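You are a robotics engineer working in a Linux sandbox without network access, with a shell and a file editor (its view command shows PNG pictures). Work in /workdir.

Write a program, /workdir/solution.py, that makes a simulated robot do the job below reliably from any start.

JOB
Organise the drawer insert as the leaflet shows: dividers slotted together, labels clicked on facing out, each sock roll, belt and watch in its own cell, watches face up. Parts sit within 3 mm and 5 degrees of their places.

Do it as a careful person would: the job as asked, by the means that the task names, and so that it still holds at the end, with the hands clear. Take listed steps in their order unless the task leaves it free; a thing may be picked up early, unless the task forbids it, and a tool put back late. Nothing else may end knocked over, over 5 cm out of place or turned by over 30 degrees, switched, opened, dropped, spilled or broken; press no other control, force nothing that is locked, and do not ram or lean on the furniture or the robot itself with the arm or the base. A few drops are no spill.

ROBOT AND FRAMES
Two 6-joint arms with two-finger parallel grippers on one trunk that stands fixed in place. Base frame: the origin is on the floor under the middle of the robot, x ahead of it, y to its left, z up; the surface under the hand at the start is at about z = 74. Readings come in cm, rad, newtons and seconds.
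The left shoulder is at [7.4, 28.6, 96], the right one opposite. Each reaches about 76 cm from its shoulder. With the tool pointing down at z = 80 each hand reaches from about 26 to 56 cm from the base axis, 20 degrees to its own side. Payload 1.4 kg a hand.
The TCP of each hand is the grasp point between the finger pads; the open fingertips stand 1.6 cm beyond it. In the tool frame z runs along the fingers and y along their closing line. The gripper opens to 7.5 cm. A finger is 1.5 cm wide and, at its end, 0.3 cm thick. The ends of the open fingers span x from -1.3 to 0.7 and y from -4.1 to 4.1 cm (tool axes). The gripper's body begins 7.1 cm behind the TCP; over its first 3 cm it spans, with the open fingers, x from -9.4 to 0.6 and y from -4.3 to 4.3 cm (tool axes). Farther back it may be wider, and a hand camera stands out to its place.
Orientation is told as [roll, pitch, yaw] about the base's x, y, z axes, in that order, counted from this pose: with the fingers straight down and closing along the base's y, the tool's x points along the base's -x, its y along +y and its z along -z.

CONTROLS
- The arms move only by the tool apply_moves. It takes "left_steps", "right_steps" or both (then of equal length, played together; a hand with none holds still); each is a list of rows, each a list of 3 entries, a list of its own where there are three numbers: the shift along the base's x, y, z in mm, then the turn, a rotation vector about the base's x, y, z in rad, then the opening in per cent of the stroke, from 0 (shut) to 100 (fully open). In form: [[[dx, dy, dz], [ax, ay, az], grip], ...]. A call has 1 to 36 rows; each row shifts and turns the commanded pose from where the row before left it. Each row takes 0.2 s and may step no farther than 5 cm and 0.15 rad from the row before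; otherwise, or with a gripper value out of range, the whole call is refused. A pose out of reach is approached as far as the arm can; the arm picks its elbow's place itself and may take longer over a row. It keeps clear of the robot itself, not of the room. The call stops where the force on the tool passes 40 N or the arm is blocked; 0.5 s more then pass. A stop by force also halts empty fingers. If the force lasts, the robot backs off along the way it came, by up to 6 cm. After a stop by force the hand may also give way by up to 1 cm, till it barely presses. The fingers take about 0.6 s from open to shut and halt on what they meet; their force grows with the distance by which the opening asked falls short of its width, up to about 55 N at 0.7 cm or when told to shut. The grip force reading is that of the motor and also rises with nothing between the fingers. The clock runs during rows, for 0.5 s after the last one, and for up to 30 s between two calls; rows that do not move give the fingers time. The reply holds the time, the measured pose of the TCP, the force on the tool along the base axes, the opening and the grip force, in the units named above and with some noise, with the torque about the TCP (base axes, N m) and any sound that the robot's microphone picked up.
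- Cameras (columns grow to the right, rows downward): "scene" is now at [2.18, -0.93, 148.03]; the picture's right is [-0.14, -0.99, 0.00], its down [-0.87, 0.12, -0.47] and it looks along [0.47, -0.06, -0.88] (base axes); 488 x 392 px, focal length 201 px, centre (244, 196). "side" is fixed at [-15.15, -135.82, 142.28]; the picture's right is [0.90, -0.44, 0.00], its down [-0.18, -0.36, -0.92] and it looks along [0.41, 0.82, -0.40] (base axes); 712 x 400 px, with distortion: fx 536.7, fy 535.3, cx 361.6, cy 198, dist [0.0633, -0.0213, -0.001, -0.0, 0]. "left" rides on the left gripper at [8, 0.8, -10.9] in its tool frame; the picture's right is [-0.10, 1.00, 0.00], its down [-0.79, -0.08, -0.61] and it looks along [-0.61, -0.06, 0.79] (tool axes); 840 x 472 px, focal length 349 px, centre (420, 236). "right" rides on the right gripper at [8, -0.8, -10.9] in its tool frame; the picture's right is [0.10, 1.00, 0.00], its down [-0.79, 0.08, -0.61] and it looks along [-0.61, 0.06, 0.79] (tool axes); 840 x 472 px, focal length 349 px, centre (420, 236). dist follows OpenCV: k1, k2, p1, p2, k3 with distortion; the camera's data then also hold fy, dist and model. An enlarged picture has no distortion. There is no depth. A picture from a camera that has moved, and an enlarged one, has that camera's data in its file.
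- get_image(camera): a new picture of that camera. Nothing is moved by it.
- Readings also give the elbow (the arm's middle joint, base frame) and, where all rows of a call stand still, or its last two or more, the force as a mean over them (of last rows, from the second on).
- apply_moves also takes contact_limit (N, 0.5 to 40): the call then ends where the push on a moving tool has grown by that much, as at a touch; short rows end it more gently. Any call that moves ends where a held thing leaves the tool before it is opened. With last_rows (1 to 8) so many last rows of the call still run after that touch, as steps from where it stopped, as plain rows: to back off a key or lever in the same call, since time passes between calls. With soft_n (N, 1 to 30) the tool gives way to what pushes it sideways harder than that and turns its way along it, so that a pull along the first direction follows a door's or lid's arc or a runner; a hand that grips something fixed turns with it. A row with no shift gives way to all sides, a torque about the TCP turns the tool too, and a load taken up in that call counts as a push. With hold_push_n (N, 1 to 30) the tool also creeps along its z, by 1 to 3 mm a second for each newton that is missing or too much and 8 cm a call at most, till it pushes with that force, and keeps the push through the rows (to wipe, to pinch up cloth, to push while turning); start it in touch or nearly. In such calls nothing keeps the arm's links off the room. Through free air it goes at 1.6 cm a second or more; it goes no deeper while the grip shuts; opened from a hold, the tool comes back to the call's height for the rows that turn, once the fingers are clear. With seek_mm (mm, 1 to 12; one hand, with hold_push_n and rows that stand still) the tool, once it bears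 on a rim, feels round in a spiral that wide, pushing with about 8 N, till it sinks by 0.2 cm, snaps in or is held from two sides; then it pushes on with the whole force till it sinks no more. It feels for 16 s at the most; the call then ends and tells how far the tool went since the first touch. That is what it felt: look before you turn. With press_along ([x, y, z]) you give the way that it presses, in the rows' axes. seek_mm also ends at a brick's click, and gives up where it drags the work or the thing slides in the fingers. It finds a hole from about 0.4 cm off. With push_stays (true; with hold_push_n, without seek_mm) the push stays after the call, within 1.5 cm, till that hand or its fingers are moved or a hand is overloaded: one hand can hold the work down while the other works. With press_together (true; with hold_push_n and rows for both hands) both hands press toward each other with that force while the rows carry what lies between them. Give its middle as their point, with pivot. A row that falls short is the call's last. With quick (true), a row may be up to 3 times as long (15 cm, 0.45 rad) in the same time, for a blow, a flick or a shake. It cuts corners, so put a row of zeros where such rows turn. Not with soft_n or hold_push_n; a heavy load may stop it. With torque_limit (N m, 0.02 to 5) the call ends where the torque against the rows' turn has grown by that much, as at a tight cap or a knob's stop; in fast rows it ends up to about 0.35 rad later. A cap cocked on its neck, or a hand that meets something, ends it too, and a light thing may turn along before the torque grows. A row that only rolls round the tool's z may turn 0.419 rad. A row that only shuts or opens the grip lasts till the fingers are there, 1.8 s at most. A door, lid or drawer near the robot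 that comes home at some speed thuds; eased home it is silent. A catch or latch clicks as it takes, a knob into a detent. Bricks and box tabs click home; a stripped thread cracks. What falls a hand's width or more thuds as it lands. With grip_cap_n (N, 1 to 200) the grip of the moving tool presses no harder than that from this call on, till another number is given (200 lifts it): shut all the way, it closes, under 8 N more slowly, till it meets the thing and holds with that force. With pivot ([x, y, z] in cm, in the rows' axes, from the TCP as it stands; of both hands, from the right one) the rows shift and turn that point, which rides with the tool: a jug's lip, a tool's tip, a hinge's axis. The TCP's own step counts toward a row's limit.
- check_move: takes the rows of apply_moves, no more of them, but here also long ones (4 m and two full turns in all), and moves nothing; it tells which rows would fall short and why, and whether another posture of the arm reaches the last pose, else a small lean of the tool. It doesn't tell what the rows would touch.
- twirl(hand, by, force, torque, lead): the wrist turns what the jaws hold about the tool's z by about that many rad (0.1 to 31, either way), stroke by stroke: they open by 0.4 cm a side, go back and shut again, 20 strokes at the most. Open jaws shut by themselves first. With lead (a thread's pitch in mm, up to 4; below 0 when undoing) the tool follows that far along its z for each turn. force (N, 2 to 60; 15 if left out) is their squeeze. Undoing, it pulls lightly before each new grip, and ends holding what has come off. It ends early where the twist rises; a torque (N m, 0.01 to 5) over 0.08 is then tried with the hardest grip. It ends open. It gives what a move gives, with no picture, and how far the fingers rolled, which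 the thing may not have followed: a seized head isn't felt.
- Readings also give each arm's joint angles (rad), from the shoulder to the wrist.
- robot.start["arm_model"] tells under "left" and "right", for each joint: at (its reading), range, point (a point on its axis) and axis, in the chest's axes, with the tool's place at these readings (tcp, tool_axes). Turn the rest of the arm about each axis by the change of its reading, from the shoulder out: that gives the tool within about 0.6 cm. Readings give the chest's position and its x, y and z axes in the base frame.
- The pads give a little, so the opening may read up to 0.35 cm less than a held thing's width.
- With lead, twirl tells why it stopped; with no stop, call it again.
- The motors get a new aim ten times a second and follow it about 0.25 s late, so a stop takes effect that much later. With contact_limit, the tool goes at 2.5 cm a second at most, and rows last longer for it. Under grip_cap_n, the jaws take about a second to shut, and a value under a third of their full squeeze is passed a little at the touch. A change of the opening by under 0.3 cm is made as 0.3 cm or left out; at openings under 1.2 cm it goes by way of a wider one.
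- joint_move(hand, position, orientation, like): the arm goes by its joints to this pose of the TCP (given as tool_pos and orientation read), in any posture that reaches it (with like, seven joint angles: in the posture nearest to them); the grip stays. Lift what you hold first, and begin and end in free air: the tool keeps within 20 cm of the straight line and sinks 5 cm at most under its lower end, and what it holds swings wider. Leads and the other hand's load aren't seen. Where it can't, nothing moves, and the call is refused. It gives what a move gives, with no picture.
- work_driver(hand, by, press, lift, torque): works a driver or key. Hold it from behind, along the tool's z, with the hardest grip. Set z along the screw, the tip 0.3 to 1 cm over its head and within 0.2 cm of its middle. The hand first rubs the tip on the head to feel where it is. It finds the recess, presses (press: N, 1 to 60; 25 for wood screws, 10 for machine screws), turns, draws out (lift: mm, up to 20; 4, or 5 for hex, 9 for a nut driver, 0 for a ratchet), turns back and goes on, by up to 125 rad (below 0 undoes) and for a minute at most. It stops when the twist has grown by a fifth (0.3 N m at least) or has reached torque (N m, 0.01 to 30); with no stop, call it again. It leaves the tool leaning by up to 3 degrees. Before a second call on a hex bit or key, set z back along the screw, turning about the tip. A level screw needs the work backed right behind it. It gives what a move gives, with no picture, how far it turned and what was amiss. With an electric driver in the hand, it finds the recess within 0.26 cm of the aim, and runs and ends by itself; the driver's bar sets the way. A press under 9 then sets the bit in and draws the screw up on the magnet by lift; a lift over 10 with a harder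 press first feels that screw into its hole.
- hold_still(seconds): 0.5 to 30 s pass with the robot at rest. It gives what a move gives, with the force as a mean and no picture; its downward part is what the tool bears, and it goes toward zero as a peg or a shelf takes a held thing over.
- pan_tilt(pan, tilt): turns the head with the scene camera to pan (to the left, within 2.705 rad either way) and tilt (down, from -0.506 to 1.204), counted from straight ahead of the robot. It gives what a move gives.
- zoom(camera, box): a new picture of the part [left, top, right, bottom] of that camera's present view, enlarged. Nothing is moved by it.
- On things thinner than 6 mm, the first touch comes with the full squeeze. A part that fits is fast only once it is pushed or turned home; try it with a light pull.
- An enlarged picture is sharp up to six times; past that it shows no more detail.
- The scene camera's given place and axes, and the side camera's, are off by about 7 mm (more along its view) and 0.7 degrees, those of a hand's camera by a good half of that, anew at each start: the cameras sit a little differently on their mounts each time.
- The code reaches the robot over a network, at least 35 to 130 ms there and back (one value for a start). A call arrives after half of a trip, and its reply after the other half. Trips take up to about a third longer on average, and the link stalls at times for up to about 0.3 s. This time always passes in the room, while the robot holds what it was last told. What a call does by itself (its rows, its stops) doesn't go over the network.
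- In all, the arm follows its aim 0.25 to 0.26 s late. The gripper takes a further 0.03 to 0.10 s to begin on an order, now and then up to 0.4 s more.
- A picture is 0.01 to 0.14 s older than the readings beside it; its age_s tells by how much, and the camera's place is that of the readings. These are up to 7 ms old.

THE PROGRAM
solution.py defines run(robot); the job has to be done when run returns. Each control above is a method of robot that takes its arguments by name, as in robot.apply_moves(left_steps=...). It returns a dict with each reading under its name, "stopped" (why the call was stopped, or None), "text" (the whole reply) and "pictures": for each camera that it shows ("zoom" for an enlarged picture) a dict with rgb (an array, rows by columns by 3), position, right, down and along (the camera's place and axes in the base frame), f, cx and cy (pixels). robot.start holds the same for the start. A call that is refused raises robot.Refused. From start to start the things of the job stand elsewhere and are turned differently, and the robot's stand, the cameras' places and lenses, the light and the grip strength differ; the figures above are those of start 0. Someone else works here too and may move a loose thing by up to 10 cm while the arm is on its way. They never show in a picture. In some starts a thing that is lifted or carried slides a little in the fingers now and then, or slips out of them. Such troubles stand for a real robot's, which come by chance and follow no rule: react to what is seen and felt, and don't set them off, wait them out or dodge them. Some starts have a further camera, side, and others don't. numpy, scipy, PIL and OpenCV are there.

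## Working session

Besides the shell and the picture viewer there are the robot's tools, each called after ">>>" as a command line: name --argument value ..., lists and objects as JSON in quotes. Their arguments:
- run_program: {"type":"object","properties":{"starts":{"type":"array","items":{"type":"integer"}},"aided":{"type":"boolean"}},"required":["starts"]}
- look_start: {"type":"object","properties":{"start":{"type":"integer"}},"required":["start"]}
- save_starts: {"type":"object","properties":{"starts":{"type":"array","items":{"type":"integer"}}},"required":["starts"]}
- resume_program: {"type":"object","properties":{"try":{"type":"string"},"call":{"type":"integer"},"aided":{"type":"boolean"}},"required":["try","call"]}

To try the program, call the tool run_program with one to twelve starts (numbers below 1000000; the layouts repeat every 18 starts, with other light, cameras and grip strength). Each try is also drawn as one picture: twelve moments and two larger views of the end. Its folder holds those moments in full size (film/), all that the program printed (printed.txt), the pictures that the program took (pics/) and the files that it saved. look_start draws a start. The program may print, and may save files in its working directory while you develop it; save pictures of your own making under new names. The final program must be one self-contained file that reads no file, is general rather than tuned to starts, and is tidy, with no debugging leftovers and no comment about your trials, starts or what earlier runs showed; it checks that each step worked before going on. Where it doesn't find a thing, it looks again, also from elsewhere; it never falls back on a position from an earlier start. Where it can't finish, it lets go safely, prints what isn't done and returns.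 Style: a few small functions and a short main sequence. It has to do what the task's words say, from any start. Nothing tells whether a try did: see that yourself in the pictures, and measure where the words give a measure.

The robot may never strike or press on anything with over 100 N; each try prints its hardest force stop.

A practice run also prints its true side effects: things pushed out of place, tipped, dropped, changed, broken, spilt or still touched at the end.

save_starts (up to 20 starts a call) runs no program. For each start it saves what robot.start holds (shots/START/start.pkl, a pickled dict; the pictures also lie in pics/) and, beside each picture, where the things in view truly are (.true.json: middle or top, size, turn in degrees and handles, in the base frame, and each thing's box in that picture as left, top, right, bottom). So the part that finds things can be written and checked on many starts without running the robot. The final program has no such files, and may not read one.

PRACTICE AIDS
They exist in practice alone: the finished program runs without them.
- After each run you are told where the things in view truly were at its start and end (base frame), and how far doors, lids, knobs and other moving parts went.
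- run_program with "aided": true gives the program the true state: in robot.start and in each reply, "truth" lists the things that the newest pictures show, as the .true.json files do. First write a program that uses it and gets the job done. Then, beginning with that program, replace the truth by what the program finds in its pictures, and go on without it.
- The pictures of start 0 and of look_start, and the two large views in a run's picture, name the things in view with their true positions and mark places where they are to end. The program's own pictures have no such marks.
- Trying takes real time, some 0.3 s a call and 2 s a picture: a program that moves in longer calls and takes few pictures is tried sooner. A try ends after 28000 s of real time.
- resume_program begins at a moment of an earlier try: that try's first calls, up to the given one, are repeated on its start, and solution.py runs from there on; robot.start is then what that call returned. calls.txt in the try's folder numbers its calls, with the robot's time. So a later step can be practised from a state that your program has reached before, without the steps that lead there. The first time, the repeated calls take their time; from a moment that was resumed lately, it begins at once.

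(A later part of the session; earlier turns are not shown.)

View /workdir/dev/t.png

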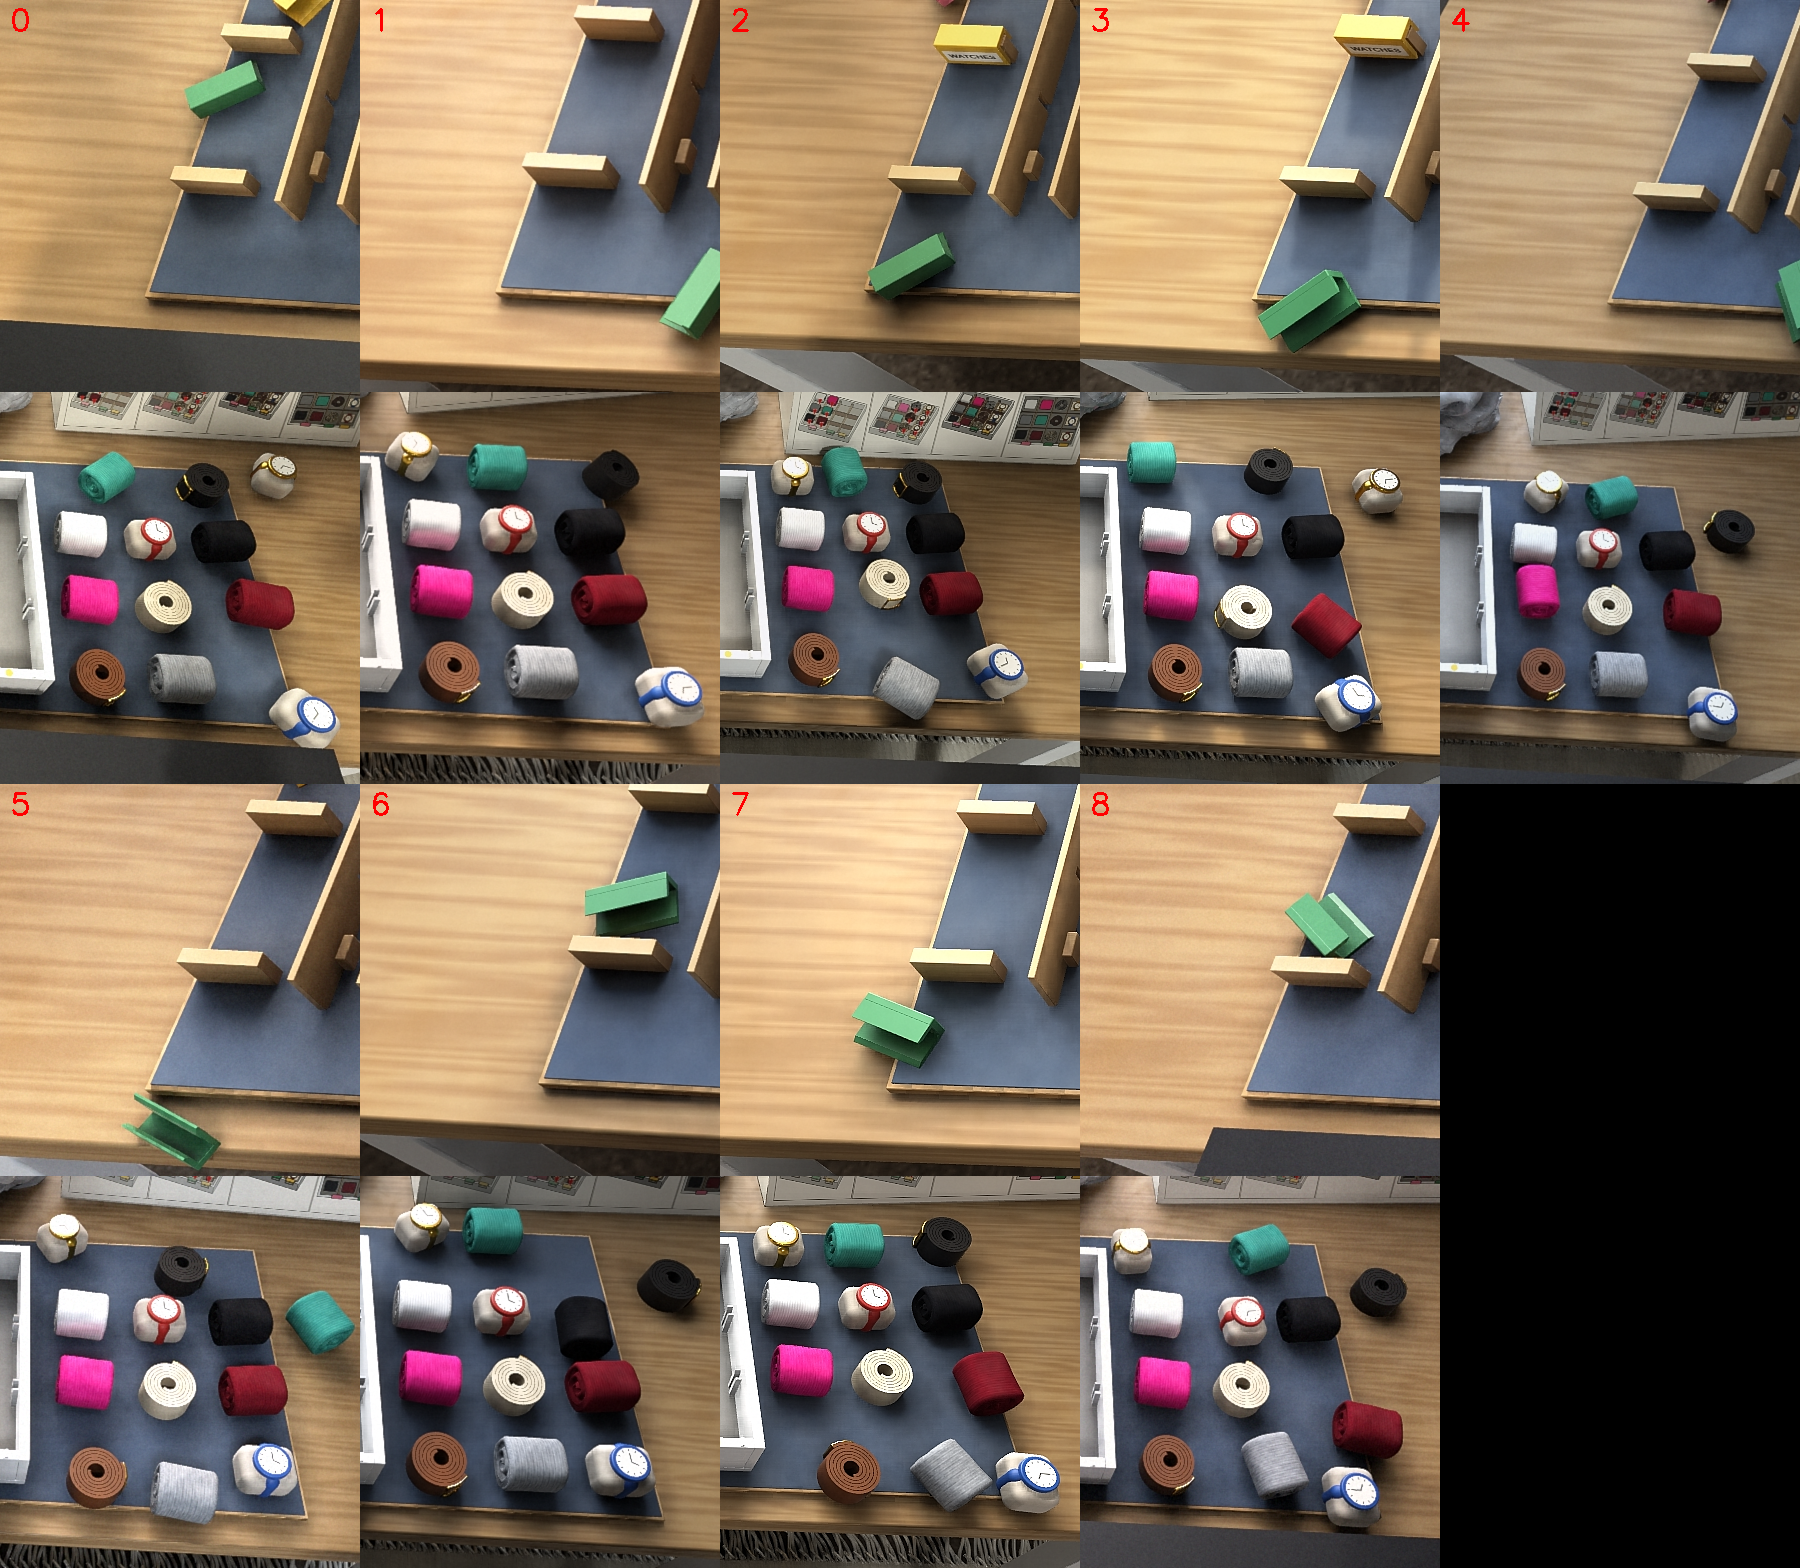

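>>> run_program --starts '[9,10,11,12,13,14,15,16,17]' --aided true

```text
start 9: the program ran to its end; ended at 8 s after 10 calls; force stops 0; side effects: none; picture: runs/005_start9/film.png
truly, at the start (base frame, cm): drawer insert middle [40.5, 6.0, 78.0], turned -90.0 degrees; long divider middle [42.5, 26.5, 76.8], turned 0.0 degrees; long divider middle [42.5, 30.3, 76.8], turned 0.0 degrees; short divider middle [42.5, 34.1, 76.8], turned 0.0 degrees; short divider middle [42.5, 37.9, 76.8], turned 0.0 degrees; short divider middle [42.5, 41.7, 76.8], turned 0.0 degrees; sock roll middle [46.9, -16.0, 77.2], turned -96.0 degrees; sock roll middle [29.5, -24.8, 77.2], turned -90.0 degrees; sock roll middle [46.9, -33.6, 77.2], turned -84.0 degrees; sock roll middle [38.2, -16.0, 77.2], turned -96.0 degrees; sock roll middle [48.2, -41.6, 76.4], turned 169.0 degrees; sock roll middle [39.5, -39.4, 76.9], turned -109.0 degrees; coiled belt middle [58.8, -43.0, 75.5], turned 5.0 degrees; coiled belt middle [31.0, -16.0, 76.3], turned -85.0 degrees; coiled belt middle [38.2, -24.8, 76.3], turned 130.0 degrees; padded watch middle [56.3, -32.4, 77.0], turned 89.0 degrees
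truly, at the end (base frame, cm): drawer insert middle [40.5, 6.0, 78.0], turned -90.0 degrees; long divider middle [42.5, 26.5, 76.8], turned 0.0 degrees; long divider middle [42.5, 30.3, 76.8], turned 0.0 degrees; short divider middle [42.5, 34.1, 76.8], turned 0.0 degrees; short divider middle [42.5, 37.9, 76.8], turned 0.0 degrees; short divider middle [42.5, 41.7, 76.8], turned 0.0 degrees; sock roll middle [46.9, -16.0, 77.2], turned -96.0 degrees; sock roll middle [29.5, -24.8, 77.2], turned -90.0 degrees; sock roll middle [46.9, -33.6, 77.2], turned -84.0 degrees; sock roll middle [38.2, -16.0, 77.2], turned -96.0 degrees; sock roll middle [48.2, -41.6, 76.4], turned 169.0 degrees; sock roll middle [39.5, -39.4, 76.9], turned -109.0 degrees; coiled belt middle [58.8, -43.0, 75.5], turned 5.0 degrees; coiled belt middle [31.0, -16.0, 76.3], turned -85.0 degrees; coiled belt middle [38.2, -24.8, 76.3], turned 130.0 degrees; padded watch middle [56.3, -32.4, 77.0], turned 89.0 degrees

start 10: the program ran to its end; ended at 8 s after 10 calls; force stops 0; side effects: none; picture: runs/005_start10/film.png
truly, at the start (base frame, cm): drawer insert middle [40.5, 1.0, 78.0], turned -90.0 degrees; long divider middle [42.5, 21.5, 76.8], turned 0.0 degrees; long divider middle [42.5, 25.3, 76.8], turned 0.0 degrees; short divider middle [42.5, 29.1, 76.8], turned 0.0 degrees; short divider middle [42.5, 32.9, 76.8], turned 0.0 degrees; short divider middle [42.5, 36.7, 76.8], turned 0.0 degrees; sock roll middle [46.9, -21.0, 77.2], turned -96.0 degrees; sock roll middle [29.5, -29.8, 77.2], turned -90.0 degrees; sock roll middle [46.9, -38.6, 77.2], turned -84.0 degrees; sock roll middle [38.2, -21.0, 77.2], turned -96.0 degrees; sock roll middle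 [54.7, -30.8, 77.2], turned -33.0 degrees; sock roll middle [38.2, -38.6, 77.2], turned -84.0 degrees; coiled belt middle [57.2, -41.8, 76.3], turned 132.0 degrees; coiled belt middle [30.5, -20.7, 76.3], turned -7.0 degrees; coiled belt middle [38.2, -29.8, 76.3], turned 130.0 degrees; padded watch middle [55.6, -21.0, 77.0], turned -90.0 degrees
truly, at the end (base frame, cm): drawer insert middle [40.5, 1.0, 78.0], turned -90.0 degrees; long divider middle [42.5, 21.5, 76.8], turned 0.0 degrees; long divider middle [42.5, 25.3, 76.8], turned 0.0 degrees; short divider middle [42.5, 29.1, 76.8], turned 0.0 degrees; short divider middle [42.5, 32.9, 76.8], turned 0.0 degrees; short divider middle [42.5, 36.7, 76.8], turned 0.0 degrees; sock roll middle [46.9, -21.0, 77.2], turned -96.0 degrees; sock roll middle [29.5, -29.8, 77.2], turned -90.0 degrees; sock roll middle [46.9, -38.6, 77.2], turned -84.0 degrees; sock roll middle [38.2, -21.0, 77.2], turned -96.0 degrees; sock roll middle [54.7, -30.8, 77.2], turned -33.0 degrees; sock roll middle [38.2, -38.6, 77.2], turned -84.0 degrees; coiled belt middle [57.2, -41.8, 76.3], turned 132.0 degrees; coiled belt middle [30.5, -20.7, 76.3], turned -7.0 degrees; coiled belt middle [38.2, -29.8, 76.3], turned 130.0 degrees; padded watch middle [55.6, -21.0, 77.0], turned -90.0 degrees

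start 11: the program ran to its end; ended at 8 s after 10 calls; force stops 0; side effects: none; picture: runs/005_start11/film.png
truly, at the start (base frame, cm): drawer insert middle [45.5, 6.0, 78.0], turned -90.0 degrees; long divider middle [47.5, 26.5, 76.8], turned 0.0 degrees; long divider middle [47.5, 30.3, 76.8], turned 0.0 degrees; short divider middle [47.5, 34.1, 76.8], turned 0.0 degrees; short divider middle [47.5, 37.9, 76.8], turned 0.0 degrees; short divider middle [47.5, 41.7, 76.8], turned 0.0 degrees; sock roll middle [51.9, -16.0, 77.2], turned -96.0 degrees; sock roll middle [34.5, -24.8, 77.2], turned -90.0 degrees; sock roll middle [51.9, -33.6, 77.2], turned -84.0 degrees; sock roll middle [43.2, -16.0, 77.2], turned -96.0 degrees; sock roll middle [59.5, -31.2, 77.2], turned -106.0 degrees; sock roll middle [43.2, -33.6, 77.2], turned -84.0 degrees; coiled belt middle [61.9, -42.4, 75.5], turned 108.0 degrees; coiled belt middle [34.5, -16.0, 76.3], turned 20.0 degrees; coiled belt middle [43.2, -24.8, 76.3], turned 130.0 degrees; padded watch middle [59.8, -18.8, 77.0], turned 14.0 degrees
truly, at the end (base frame, cm): drawer insert middle [45.5, 6.0, 78.0], turned -90.0 degrees; long divider middle [47.5, 26.5, 76.8], turned 0.0 degrees; long divider middle [47.5, 30.3, 76.8], turned 0.0 degrees; short divider middle [47.5, 34.1, 76.8], turned 0.0 degrees; short divider middle [47.5, 37.9, 76.8], turned 0.0 degrees; short divider middle [47.5, 41.7, 76.8], turned 0.0 degrees; sock roll middle [51.9, -16.0, 77.2], turned -96.0 degrees; sock roll middle [34.5, -24.8, 77.2], turned -90.0 degrees; sock roll middle [51.9, -33.6, 77.2], turned -84.0 degrees; sock roll middle [43.2, -16.0, 77.2], turned -96.0 degrees; sock roll middle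 [59.5, -31.2, 77.2], turned -106.0 degrees; sock roll middle [43.2, -33.6, 77.2], turned -84.0 degrees; coiled belt middle [61.9, -42.4, 75.5], turned 108.0 degrees; coiled belt middle [34.5, -16.0, 76.3], turned 20.0 degrees; coiled belt middle [43.2, -24.8, 76.3], turned 130.0 degrees; padded watch middle [59.8, -18.8, 77.0], turned 14.0 degrees

start 12: the program ran to its end; ended at 9 s after 10 calls; force stops 0; side effects: none; picture: runs/005_start12/film.png
truly, at the start (base frame, cm): drawer insert middle [50.4, -3.5, 78.0], turned -92.0 degrees; long divider middle [53.0, 17.0, 76.8], turned -2.0 degrees; long divider middle [53.1, 20.8, 76.8], turned -2.0 degrees; short divider middle [53.2, 24.6, 76.8], turned -2.0 degrees; short divider middle [53.4, 28.4, 76.8], turned -2.0 degrees; short divider middle [53.5, 32.2, 76.8], turned -2.0 degrees; sock roll middle [56.2, -25.6, 77.2], turned -98.0 degrees; sock roll middle [38.6, -33.9, 77.2], turned -92.0 degrees; sock roll middle [55.7, -43.2, 77.2], turned -86.0 degrees; sock roll middle [47.5, -25.4, 77.2], turned -98.0 degrees; sock roll middle [64.7, -34.7, 77.2], turned -92.0 degrees; sock roll middle [47.0, -43.0, 77.2], turned -86.0 degrees; coiled belt middle [61.1, -52.8, 75.5], turned 11.0 degrees; coiled belt middle [35.9, -25.7, 76.3], turned 85.0 degrees; coiled belt middle [47.3, -34.2, 76.3], turned 128.0 degrees; padded watch middle [64.9, -25.9, 77.0], turned -92.0 degrees
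truly, at the end (base frame, cm): drawer insert middle [50.4, -3.5, 78.0], turned -92.0 degrees; long divider middle [53.0, 17.0, 76.8], turned -2.0 degrees; long divider middle [53.1, 20.8, 76.8], turned -2.0 degrees; short divider middle [53.2, 24.6, 76.8], turned -2.0 degrees; short divider middle [53.4, 28.4, 76.8], turned -2.0 degrees; short divider middle [53.5, 32.2, 76.8], turned -2.0 degrees; sock roll middle [56.2, -25.6, 77.2], turned -98.0 degrees; sock roll middle [38.6, -33.9, 77.2], turned -92.0 degrees; sock roll middle [55.7, -43.2, 77.2], turned -86.0 degrees; sock roll middle [47.5, -25.4, 77.2], turned -98.0 degrees; sock roll middle [64.7, -34.7, 77.2], turned -92.0 degrees; sock roll middle [47.0, -43.0, 77.2], turned -86.0 degrees; coiled belt middle [61.1, -52.8, 75.5], turned 11.0 degrees; coiled belt middle [35.9, -25.7, 76.3], turned 85.0 degrees; coiled belt middle [47.3, -34.2, 76.3], turned 128.0 degrees; padded watch middle [64.9, -25.9, 77.0], turned -92.0 degrees

start 13: the program ran to its end; ended at 9 s after 10 calls; force stops 0; side effects: none; picture: runs/005_start13/film.png
truly, at the start (base frame, cm): drawer insert middle [45.5, 11.0, 78.0], turned -90.0 degrees; long divider middle [47.5, 31.5, 76.8], turned 0.0 degrees; long divider middle [47.5, 35.3, 76.8], turned 0.0 degrees; short divider middle [47.5, 39.1, 76.8], turned 0.0 degrees; short divider middle [47.5, 42.9, 76.8], turned 0.0 degrees; short divider middle [47.5, 46.7, 76.8], turned 0.0 degrees; sock roll middle [51.9, -11.0, 77.2], turned -96.0 degrees; sock roll middle [34.5, -19.8, 77.2], turned -90.0 degrees; sock roll middle [51.9, -28.6, 77.2], turned -84.0 degrees; sock roll middle [43.2, -11.0, 77.2], turned -96.0 degrees; sock roll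 middle [60.6, -19.8, 77.2], turned -90.0 degrees; sock roll middle [43.6, -30.3, 77.2], turned -58.0 degrees; coiled belt middle [62.8, -32.3, 76.3], turned -76.0 degrees; coiled belt middle [34.5, -11.0, 76.3], turned 20.0 degrees; coiled belt middle [43.2, -19.8, 76.3], turned 130.0 degrees; padded watch middle [60.6, -11.0, 77.0], turned -90.0 degrees
truly, at the end (base frame, cm): drawer insert middle [45.5, 11.0, 78.0], turned -90.0 degrees; long divider middle [47.5, 31.5, 76.8], turned 0.0 degrees; long divider middle [47.5, 35.3, 76.8], turned 0.0 degrees; short divider middle [47.5, 39.1, 76.8], turned 0.0 degrees; short divider middle [47.5, 42.9, 76.8], turned 0.0 degrees; short divider middle [47.5, 46.7, 76.8], turned 0.0 degrees; sock roll middle [51.9, -11.0, 77.2], turned -96.0 degrees; sock roll middle [34.5, -19.8, 77.2], turned -90.0 degrees; sock roll middle [51.9, -28.6, 77.2], turned -84.0 degrees; sock roll middle [43.2, -11.0, 77.2], turned -96.0 degrees; sock roll middle [60.6, -19.8, 77.2], turned -90.0 degrees; sock roll middle [43.6, -30.3, 77.2], turned -58.0 degrees; coiled belt middle [62.8, -32.3, 76.3], turned -76.0 degrees; coiled belt middle [34.5, -11.0, 76.3], turned 20.0 degrees; coiled belt middle [43.2, -19.8, 76.3], turned 130.0 degrees; padded watch middle [60.6, -11.0, 77.0], turned -90.0 degrees

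start 14: the program ran to its end; ended at 8 s after 10 calls; force stops 0; side effects: none; picture: runs/005_start14/film.png
truly, at the start (base frame, cm): drawer insert middle [45.5, 6.0, 78.0], turned -90.0 degrees; long divider middle [47.5, 26.5, 76.8], turned 0.0 degrees; long divider middle [47.5, 30.3, 76.8], turned 0.0 degrees; short divider middle [47.5, 34.1, 76.8], turned 0.0 degrees; short divider middle [47.5, 37.9, 76.8], turned 0.0 degrees; short divider middle [47.5, 41.7, 76.8], turned 0.0 degrees; sock roll middle [51.9, -16.0, 77.2], turned -96.0 degrees; sock roll middle [34.5, -24.8, 77.2], turned -90.0 degrees; sock roll middle [51.9, -33.6, 77.2], turned -84.0 degrees; sock roll middle [43.2, -16.0, 77.2], turned -96.0 degrees; sock roll middle [60.1, -19.6, 77.2], turned -54.0 degrees; sock roll middle [40.5, -34.5, 77.2], turned 7.0 degrees; coiled belt middle [60.6, -33.6, 76.3], turned -90.0 degrees; coiled belt middle [34.5, -16.0, 76.3], turned 20.0 degrees; coiled belt middle [43.2, -24.8, 76.3], turned 130.0 degrees; padded watch middle [55.6, -43.5, 76.2], turned 174.0 degrees
truly, at the end (base frame, cm): drawer insert middle [45.5, 6.0, 78.0], turned -90.0 degrees; long divider middle [47.5, 26.5, 76.8], turned 0.0 degrees; long divider middle [47.5, 30.3, 76.8], turned 0.0 degrees; short divider middle [47.5, 34.1, 76.8], turned 0.0 degrees; short divider middle [47.5, 37.9, 76.8], turned 0.0 degrees; short divider middle [47.5, 41.7, 76.8], turned 0.0 degrees; sock roll middle [51.9, -16.0, 77.2], turned -96.0 degrees; sock roll middle [34.5, -24.8, 77.2], turned -90.0 degrees; sock roll middle [51.9, -33.6, 77.2], turned -84.0 degrees; sock roll middle [43.2, -16.0, 77.2], turned -96.0 degrees; sock roll middle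 [60.1, -19.6, 77.2], turned -54.0 degrees; sock roll middle [40.5, -34.5, 77.2], turned 7.0 degrees; coiled belt middle [60.6, -33.6, 76.3], turned -90.0 degrees; coiled belt middle [34.5, -16.0, 76.3], turned 20.0 degrees; coiled belt middle [43.2, -24.8, 76.3], turned 130.0 degrees; padded watch middle [55.6, -43.5, 76.2], turned 174.0 degrees

start 15: the program ran to its end; ended at 8 s after 10 calls; force stops 0; side effects: none; picture: runs/005_start15/film.png
truly, at the start (base frame, cm): drawer insert middle [50.5, 6.0, 78.0], turned -90.0 degrees; long divider middle [52.5, 26.5, 76.8], turned 0.0 degrees; long divider middle [52.5, 30.3, 76.8], turned 0.0 degrees; short divider middle [52.5, 34.1, 76.8], turned 0.0 degrees; short divider middle [52.5, 37.9, 76.8], turned 0.0 degrees; short divider middle [52.5, 41.7, 76.8], turned 0.0 degrees; sock roll middle [56.9, -16.0, 77.2], turned -96.0 degrees; sock roll middle [39.5, -24.8, 77.2], turned -90.0 degrees; sock roll middle [56.9, -33.6, 77.2], turned -84.0 degrees; sock roll middle [48.2, -16.0, 77.2], turned -96.0 degrees; sock roll middle [64.9, -27.8, 77.2], turned 92.0 degrees; sock roll middle [48.2, -33.6, 77.2], turned -84.0 degrees; coiled belt middle [66.1, -36.9, 76.3], turned -39.0 degrees; coiled belt middle [39.7, -17.6, 76.3], turned -1.0 degrees; coiled belt middle [48.2, -24.8, 76.3], turned 130.0 degrees; padded watch middle [68.4, -10.2, 77.0], turned 119.0 degrees
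truly, at the end (base frame, cm): drawer insert middle [50.5, 6.0, 78.0], turned -90.0 degrees; long divider middle [52.5, 26.5, 76.8], turned 0.0 degrees; long divider middle [52.5, 30.3, 76.8], turned 0.0 degrees; short divider middle [52.5, 34.1, 76.8], turned 0.0 degrees; short divider middle [52.5, 37.9, 76.8], turned 0.0 degrees; short divider middle [52.5, 41.7, 76.8], turned 0.0 degrees; sock roll middle [56.9, -16.0, 77.2], turned -96.0 degrees; sock roll middle [39.5, -24.8, 77.2], turned -90.0 degrees; sock roll middle [56.9, -33.6, 77.2], turned -84.0 degrees; sock roll middle [48.2, -16.0, 77.2], turned -96.0 degrees; sock roll middle [64.9, -27.8, 77.2], turned 92.0 degrees; sock roll middle [48.2, -33.6, 77.2], turned -84.0 degrees; coiled belt middle [66.1, -36.9, 76.3], turned -39.0 degrees; coiled belt middle [39.7, -17.6, 76.3], turned -1.0 degrees; coiled belt middle [48.2, -24.8, 76.3], turned 130.0 degrees; padded watch middle [68.4, -10.2, 77.0], turned 119.0 degrees

start 16: the program ran to its end; ended at 10 s after 10 calls; force stops 0; side effects: none; picture: runs/005_start16/film.png
truly, at the start (base frame, cm): drawer insert middle [40.5, 11.0, 78.0], turned -90.0 degrees; long divider middle [42.5, 31.5, 76.8], turned 0.0 degrees; long divider middle [42.5, 35.3, 76.8], turned 0.0 degrees; short divider middle [42.5, 39.1, 76.8], turned 0.0 degrees; short divider middle [42.5, 42.9, 76.8], turned 0.0 degrees; short divider middle [42.5, 46.7, 76.8], turned 0.0 degrees; sock roll middle [46.9, -11.0, 77.2], turned -96.0 degrees; sock roll middle [29.5, -19.8, 77.2], turned -90.0 degrees; sock roll middle [46.9, -28.6, 77.2], turned -84.0 degrees; sock roll middle [38.2, -11.0, 77.2], turned -96.0 degrees; sock roll middle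 [49.9, -37.7, 76.4], turned 79.0 degrees; sock roll middle [38.2, -28.6, 77.2], turned -84.0 degrees; coiled belt middle [55.6, -28.6, 76.3], turned -90.0 degrees; coiled belt middle [29.5, -11.0, 76.3], turned 20.0 degrees; coiled belt middle [38.2, -19.8, 76.3], turned 130.0 degrees; padded watch middle [57.2, -20.3, 77.0], turned 7.0 degrees
truly, at the end (base frame, cm): drawer insert middle [40.5, 11.0, 78.0], turned -90.0 degrees; long divider middle [42.5, 31.5, 76.8], turned 0.0 degrees; long divider middle [42.5, 35.3, 76.8], turned 0.0 degrees; short divider middle [42.5, 39.1, 76.8], turned 0.0 degrees; short divider middle [42.5, 42.9, 76.8], turned 0.0 degrees; short divider middle [42.5, 46.7, 76.8], turned 0.0 degrees; sock roll middle [46.9, -11.0, 77.2], turned -96.0 degrees; sock roll middle [29.5, -19.8, 77.2], turned -90.0 degrees; sock roll middle [46.9, -28.6, 77.2], turned -84.0 degrees; sock roll middle [38.2, -11.0, 77.2], turned -96.0 degrees; sock roll middle [49.9, -37.7, 76.4], turned 79.0 degrees; sock roll middle [38.2, -28.6, 77.2], turned -84.0 degrees; coiled belt middle [55.6, -28.6, 76.3], turned -90.0 degrees; coiled belt middle [29.5, -11.0, 76.3], turned 20.0 degrees; coiled belt middle [38.2, -19.8, 76.3], turned 130.0 degrees; padded watch middle [57.2, -20.3, 77.0], turned 7.0 degrees

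start 17: the program ran to its end; ended at 8 s after 10 calls; force stops 0; side effects: none; picture: runs/005_start17/film.png
truly, at the start (base frame, cm): drawer insert middle [45.5, -4.0, 78.0], turned -90.0 degrees; long divider middle [47.5, 16.5, 76.8], turned 0.0 degrees; long divider middle [47.5, 20.3, 76.8], turned 0.0 degrees; short divider middle [47.5, 24.1, 76.8], turned 0.0 degrees; short divider middle [47.5, 27.9, 76.8], turned 0.0 degrees; short divider middle [47.5, 31.7, 76.8], turned 0.0 degrees; sock roll middle [51.1, -24.6, 77.2], turned 173.0 degrees; sock roll middle [32.4, -37.2, 77.2], turned 23.0 degrees; sock roll middle [51.9, -43.6, 77.2], turned -84.0 degrees; sock roll middle [43.2, -26.0, 77.2], turned -96.0 degrees; sock roll middle [62.2, -30.0, 77.2], turned -38.0 degrees; sock roll middle [43.2, -43.6, 77.2], turned -84.0 degrees; coiled belt middle [61.8, -53.8, 75.5], turned -55.0 degrees; coiled belt middle [34.5, -26.0, 76.3], turned 20.0 degrees; coiled belt middle [43.2, -34.8, 76.3], turned 130.0 degrees; padded watch middle [62.8, -22.1, 77.0], turned 2.0 degrees
truly, at the end (base frame, cm): drawer insert middle [45.5, -4.0, 78.0], turned -90.0 degrees; long divider middle [47.5, 16.5, 76.8], turned 0.0 degrees; long divider middle [47.5, 20.3, 76.8], turned 0.0 degrees; short divider middle [47.5, 24.1, 76.8], turned 0.0 degrees; short divider middle [47.5, 27.9, 76.8], turned 0.0 degrees; short divider middle [47.5, 31.7, 76.8], turned 0.0 degrees; sock roll middle [51.1, -24.6, 77.2], turned 173.0 degrees; sock roll middle [32.4, -37.2, 77.2], turned 23.0 degrees; sock roll middle [51.9, -43.6, 77.2], turned -84.0 degrees; sock roll middle [43.2, -26.0, 77.2], turned -96.0 degrees; sock roll middle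 [62.2, -30.0, 77.2], turned -38.0 degrees; sock roll middle [43.2, -43.6, 77.2], turned -84.0 degrees; coiled belt middle [61.8, -53.8, 75.5], turned -55.0 degrees; coiled belt middle [34.5, -26.0, 76.3], turned 20.0 degrees; coiled belt middle [43.2, -34.8, 76.3], turned 130.0 degrees; padded watch middle [62.8, -22.1, 77.0], turned 2.0 degrees
```

```bash
cd /workdir; cat > dev/lab.py <<'E'
import sys,glob,cv2,numpy as np,json
ims=[]
for s in range(18):
    d=glob.glob(f'runs/00[45]_start{s}')[0]
    a=cv2.imread(d+'/pics/010_zoom.png');b=cv2.imread(d+'/pics/007_zoom.png')
    im=a[30:350,110:470].copy(); cv2.putText(im,str(s),(10,30),0,1,(0,0,255),2); ims.append(im)
cv2.imwrite('dev/t.png',np.vstack([np.hstack(ims[i:i+5]) if i<15 else np.hstack(ims[i:]+[ims[0]*0]*2) for i in range(0,18,5)]))
ims=[]
for s in range(9,18):
    d=glob.glob(f'runs/00[45]_start{s}')[0]
    a=cv2.imread(d+'/pics/009_zoom.png')
    im=a[:,100:460].copy(); cv2.putText(im,str(s),(10,30),0,1,(0,0,255),2); ims.append(im)
ims.append(ims[0]*0)
cv2.imwrite('dev/t2.png',np.vstack([np.hstack(ims[i:i+5]) for i in range(0,10,5)]))
E
python3 dev/lab.py
```

```text
(no output)
```

View /workdir/dev/t.png

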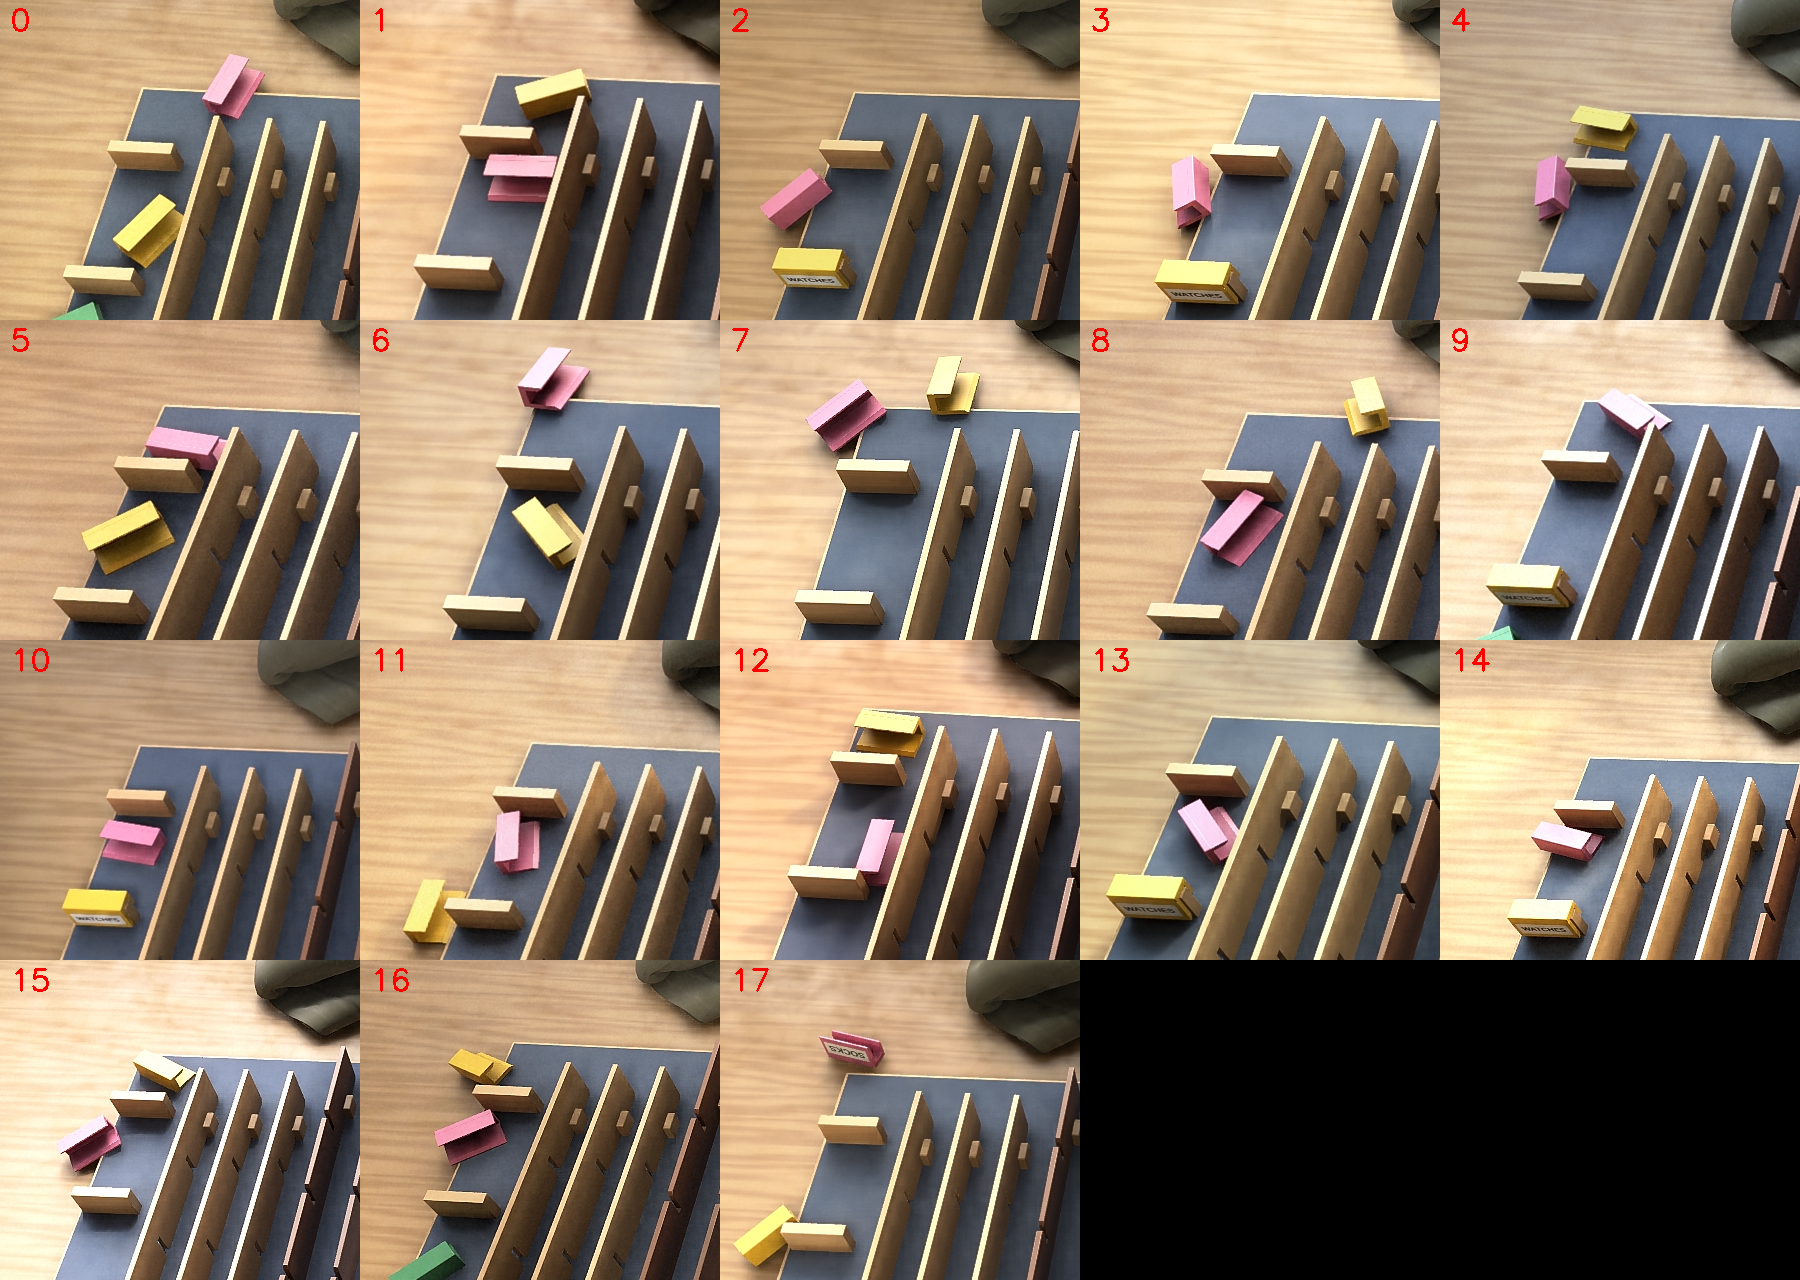

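View /workdir/dev/t2.png

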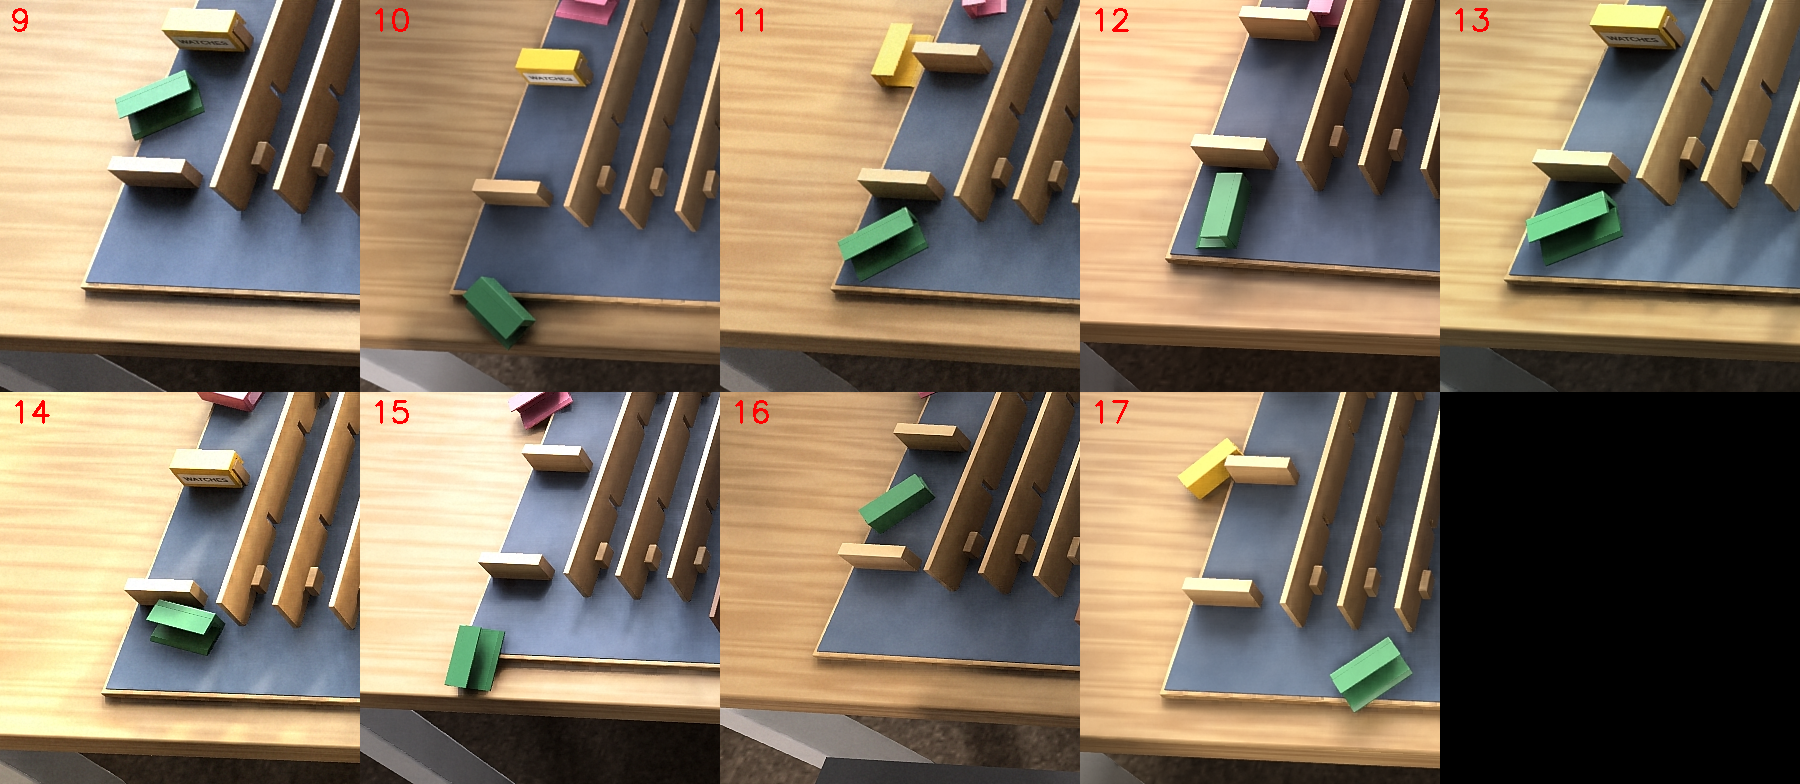

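```bash
cd /workdir
cat > dev/k1.py <<'E'
import pickle,numpy as np
from scipy.spatial.transform import Rotation as Rot
np.set_printoptions(precision=3,suppress=True,linewidth=170)
for s in (0,7):
  d=pickle.load(open(f'shots/{s}/start.pkl','rb'))
  for h in ('left','right'):
    m=d['arm_model'][h]; J=[0,1,3,4,5,6]
    ax=np.array(m['axis'])[J]; pt=np.array(m['point'])[J]; at=np.array(m['at'])[J]
    q=np.array([0,0,np.pi/2,np.pi/2,np.pi/2,0])
    R=np.eye(3); t=np.zeros(3)
    print(h)
    for a,p,dq in zip(ax,pt,q-at):
        print(R@a, R@p+t)
        r=Rot.from_rotvec(a/np.linalg.norm(a)*dq).as_matrix(); t=R@(p-r@p)+t; R=R@r
    print(R@m['tcp']+t, (R@np.array(m['tool_axes']).T).T.ravel())
    p=d['pictures'][h]; T=np.array(m['tool_axes']); print('cam',T@(p['position']-d[h+'_tool_pos']),T@p['right'],T@p['down'],T@p['along'],p['f'],p['cx'],p['cy'])
for s in range(18):
  d=pickle.load(open(f'shots/{s}/start.pkl','rb'))
  print(s,[(c,p['f'],p['cx'],p['cy'],p['rgb'].shape[:2],'dist' in p) for c,p in d['pictures'].items() if c!='side']) if s<4 else 0
E
python3 dev/k1.py
```

```text
left
[ 0.  0. -1.] [ 6.   30.   -4.09]
[-0.  1.  0.] [ 8.001 30.002  0.   ]
[-0.  1.  0.] [ 8.    29.994 26.395]
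[-0.  1. -0.] [32.499 29.991 32.404]
[ 1. -0.  0.] [36.45  30.003 25.004]
[-0.  0.  1.] [32.503 30.003 21.473]
[28.099 30.005  8.37 ] [-1.  0. -0.  0.  1. -0.  0. -0. -1.]
cam [  7.986   0.769 -11.079] [-0.099  0.995 -0.001] [-0.786 -0.078 -0.613] [-0.61 -0.06  0.79] 348.9 420.0 236.0
right
[0. 0. 1.] [  6.   -30.    -4.09]
[-0.  1.  0.] [  8.001 -30.001  -0.   ]
[-0.  1. -0.] [  7.995 -29.995  26.398]
[-0.  1. -0.] [ 32.495 -29.992  32.402]
[-1. -0. -0.] [ 36.452 -30.     25.007]
[ 0. -0. -1.] [ 32.504 -30.     21.469]
[ 28.102 -30.003   8.37 ] [-1. -0. -0. -0.  1. -0.  0. -0. -1.]
cam [  8.055  -0.75  -10.994] [ 0.096  0.995 -0.001] [-0.786  0.076 -0.613] [-0.61  0.06  0.79] 348.9 420.0 236.0
left
[ 0.  0. -1.] [ 6.   30.   -4.09]
[0. 1. 0.] [ 7.995 29.996  0.   ]
[0. 1. 0.] [ 7.996 29.998 26.397]
[0. 1. 0.] [32.493 29.998 32.403]
[1. 0. 0.] [36.452 30.001 25.005]
[-0.  0.  1.] [32.497 30.    21.472]
[28.1   29.998  8.373] [-1.  0. -0.  0.  1. -0.  0. -0. -1.]
cam [  7.916   0.807 -10.987] [-0.097  0.995 -0.001] [-0.788 -0.078 -0.611] [-0.608 -0.059  0.792] 348.9 420.0 236.0
right
[0. 0. 1.] [  6.   -30.    -4.09]
[-0.  1.  0.] [  7.994 -29.998   0.   ]
[-0.  1.  0.] [  7.997 -29.992  26.404]
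[-0.  1.  0.] [ 32.498 -29.996  32.403]
[-1. -0. -0.] [ 36.454 -30.     25.003]
[ 0.  0. -1.] [ 32.497 -30.002  21.472]
[ 28.104 -30.      8.367] [-1. -0. -0. -0.  1.  0.  0.  0. -1.]
cam [  8.025  -0.747 -11.004] [ 0.098  0.995 -0.001] [-0.787  0.077 -0.612] [-0.609  0.061  0.791] 348.9 420.0 236.0
0 [('scene', 200.8, 244.0, 196.0, (392, 488), False), ('right', 348.9, 420.0, 236.0, (472, 840), False), ('left', 348.9, 420.0, 236.0, (472, 840), False)]
1 [('scene', 235.6, 244.0, 196.0, (392, 488), False), ('right', 348.9, 420.0, 236.0, (472, 840), False), ('left', 348.9, 420.0, 236.0, (472, 840), False)]
2 [('scene', 200.8, 244.0, 196.0, (392, 488), False), ('right', 348.9, 420.0, 236.0, (472, 840), False), ('left', 348.9, 420.0, 236.0, (472, 840), False)]
3 [('scene', 218.5, 244.0, 196.0, (392, 488), False), ('right', 348.9, 420.0, 236.0, (472, 840), False), ('left', 348.9, 420.0, 236.0, (472, 840), False)]
```

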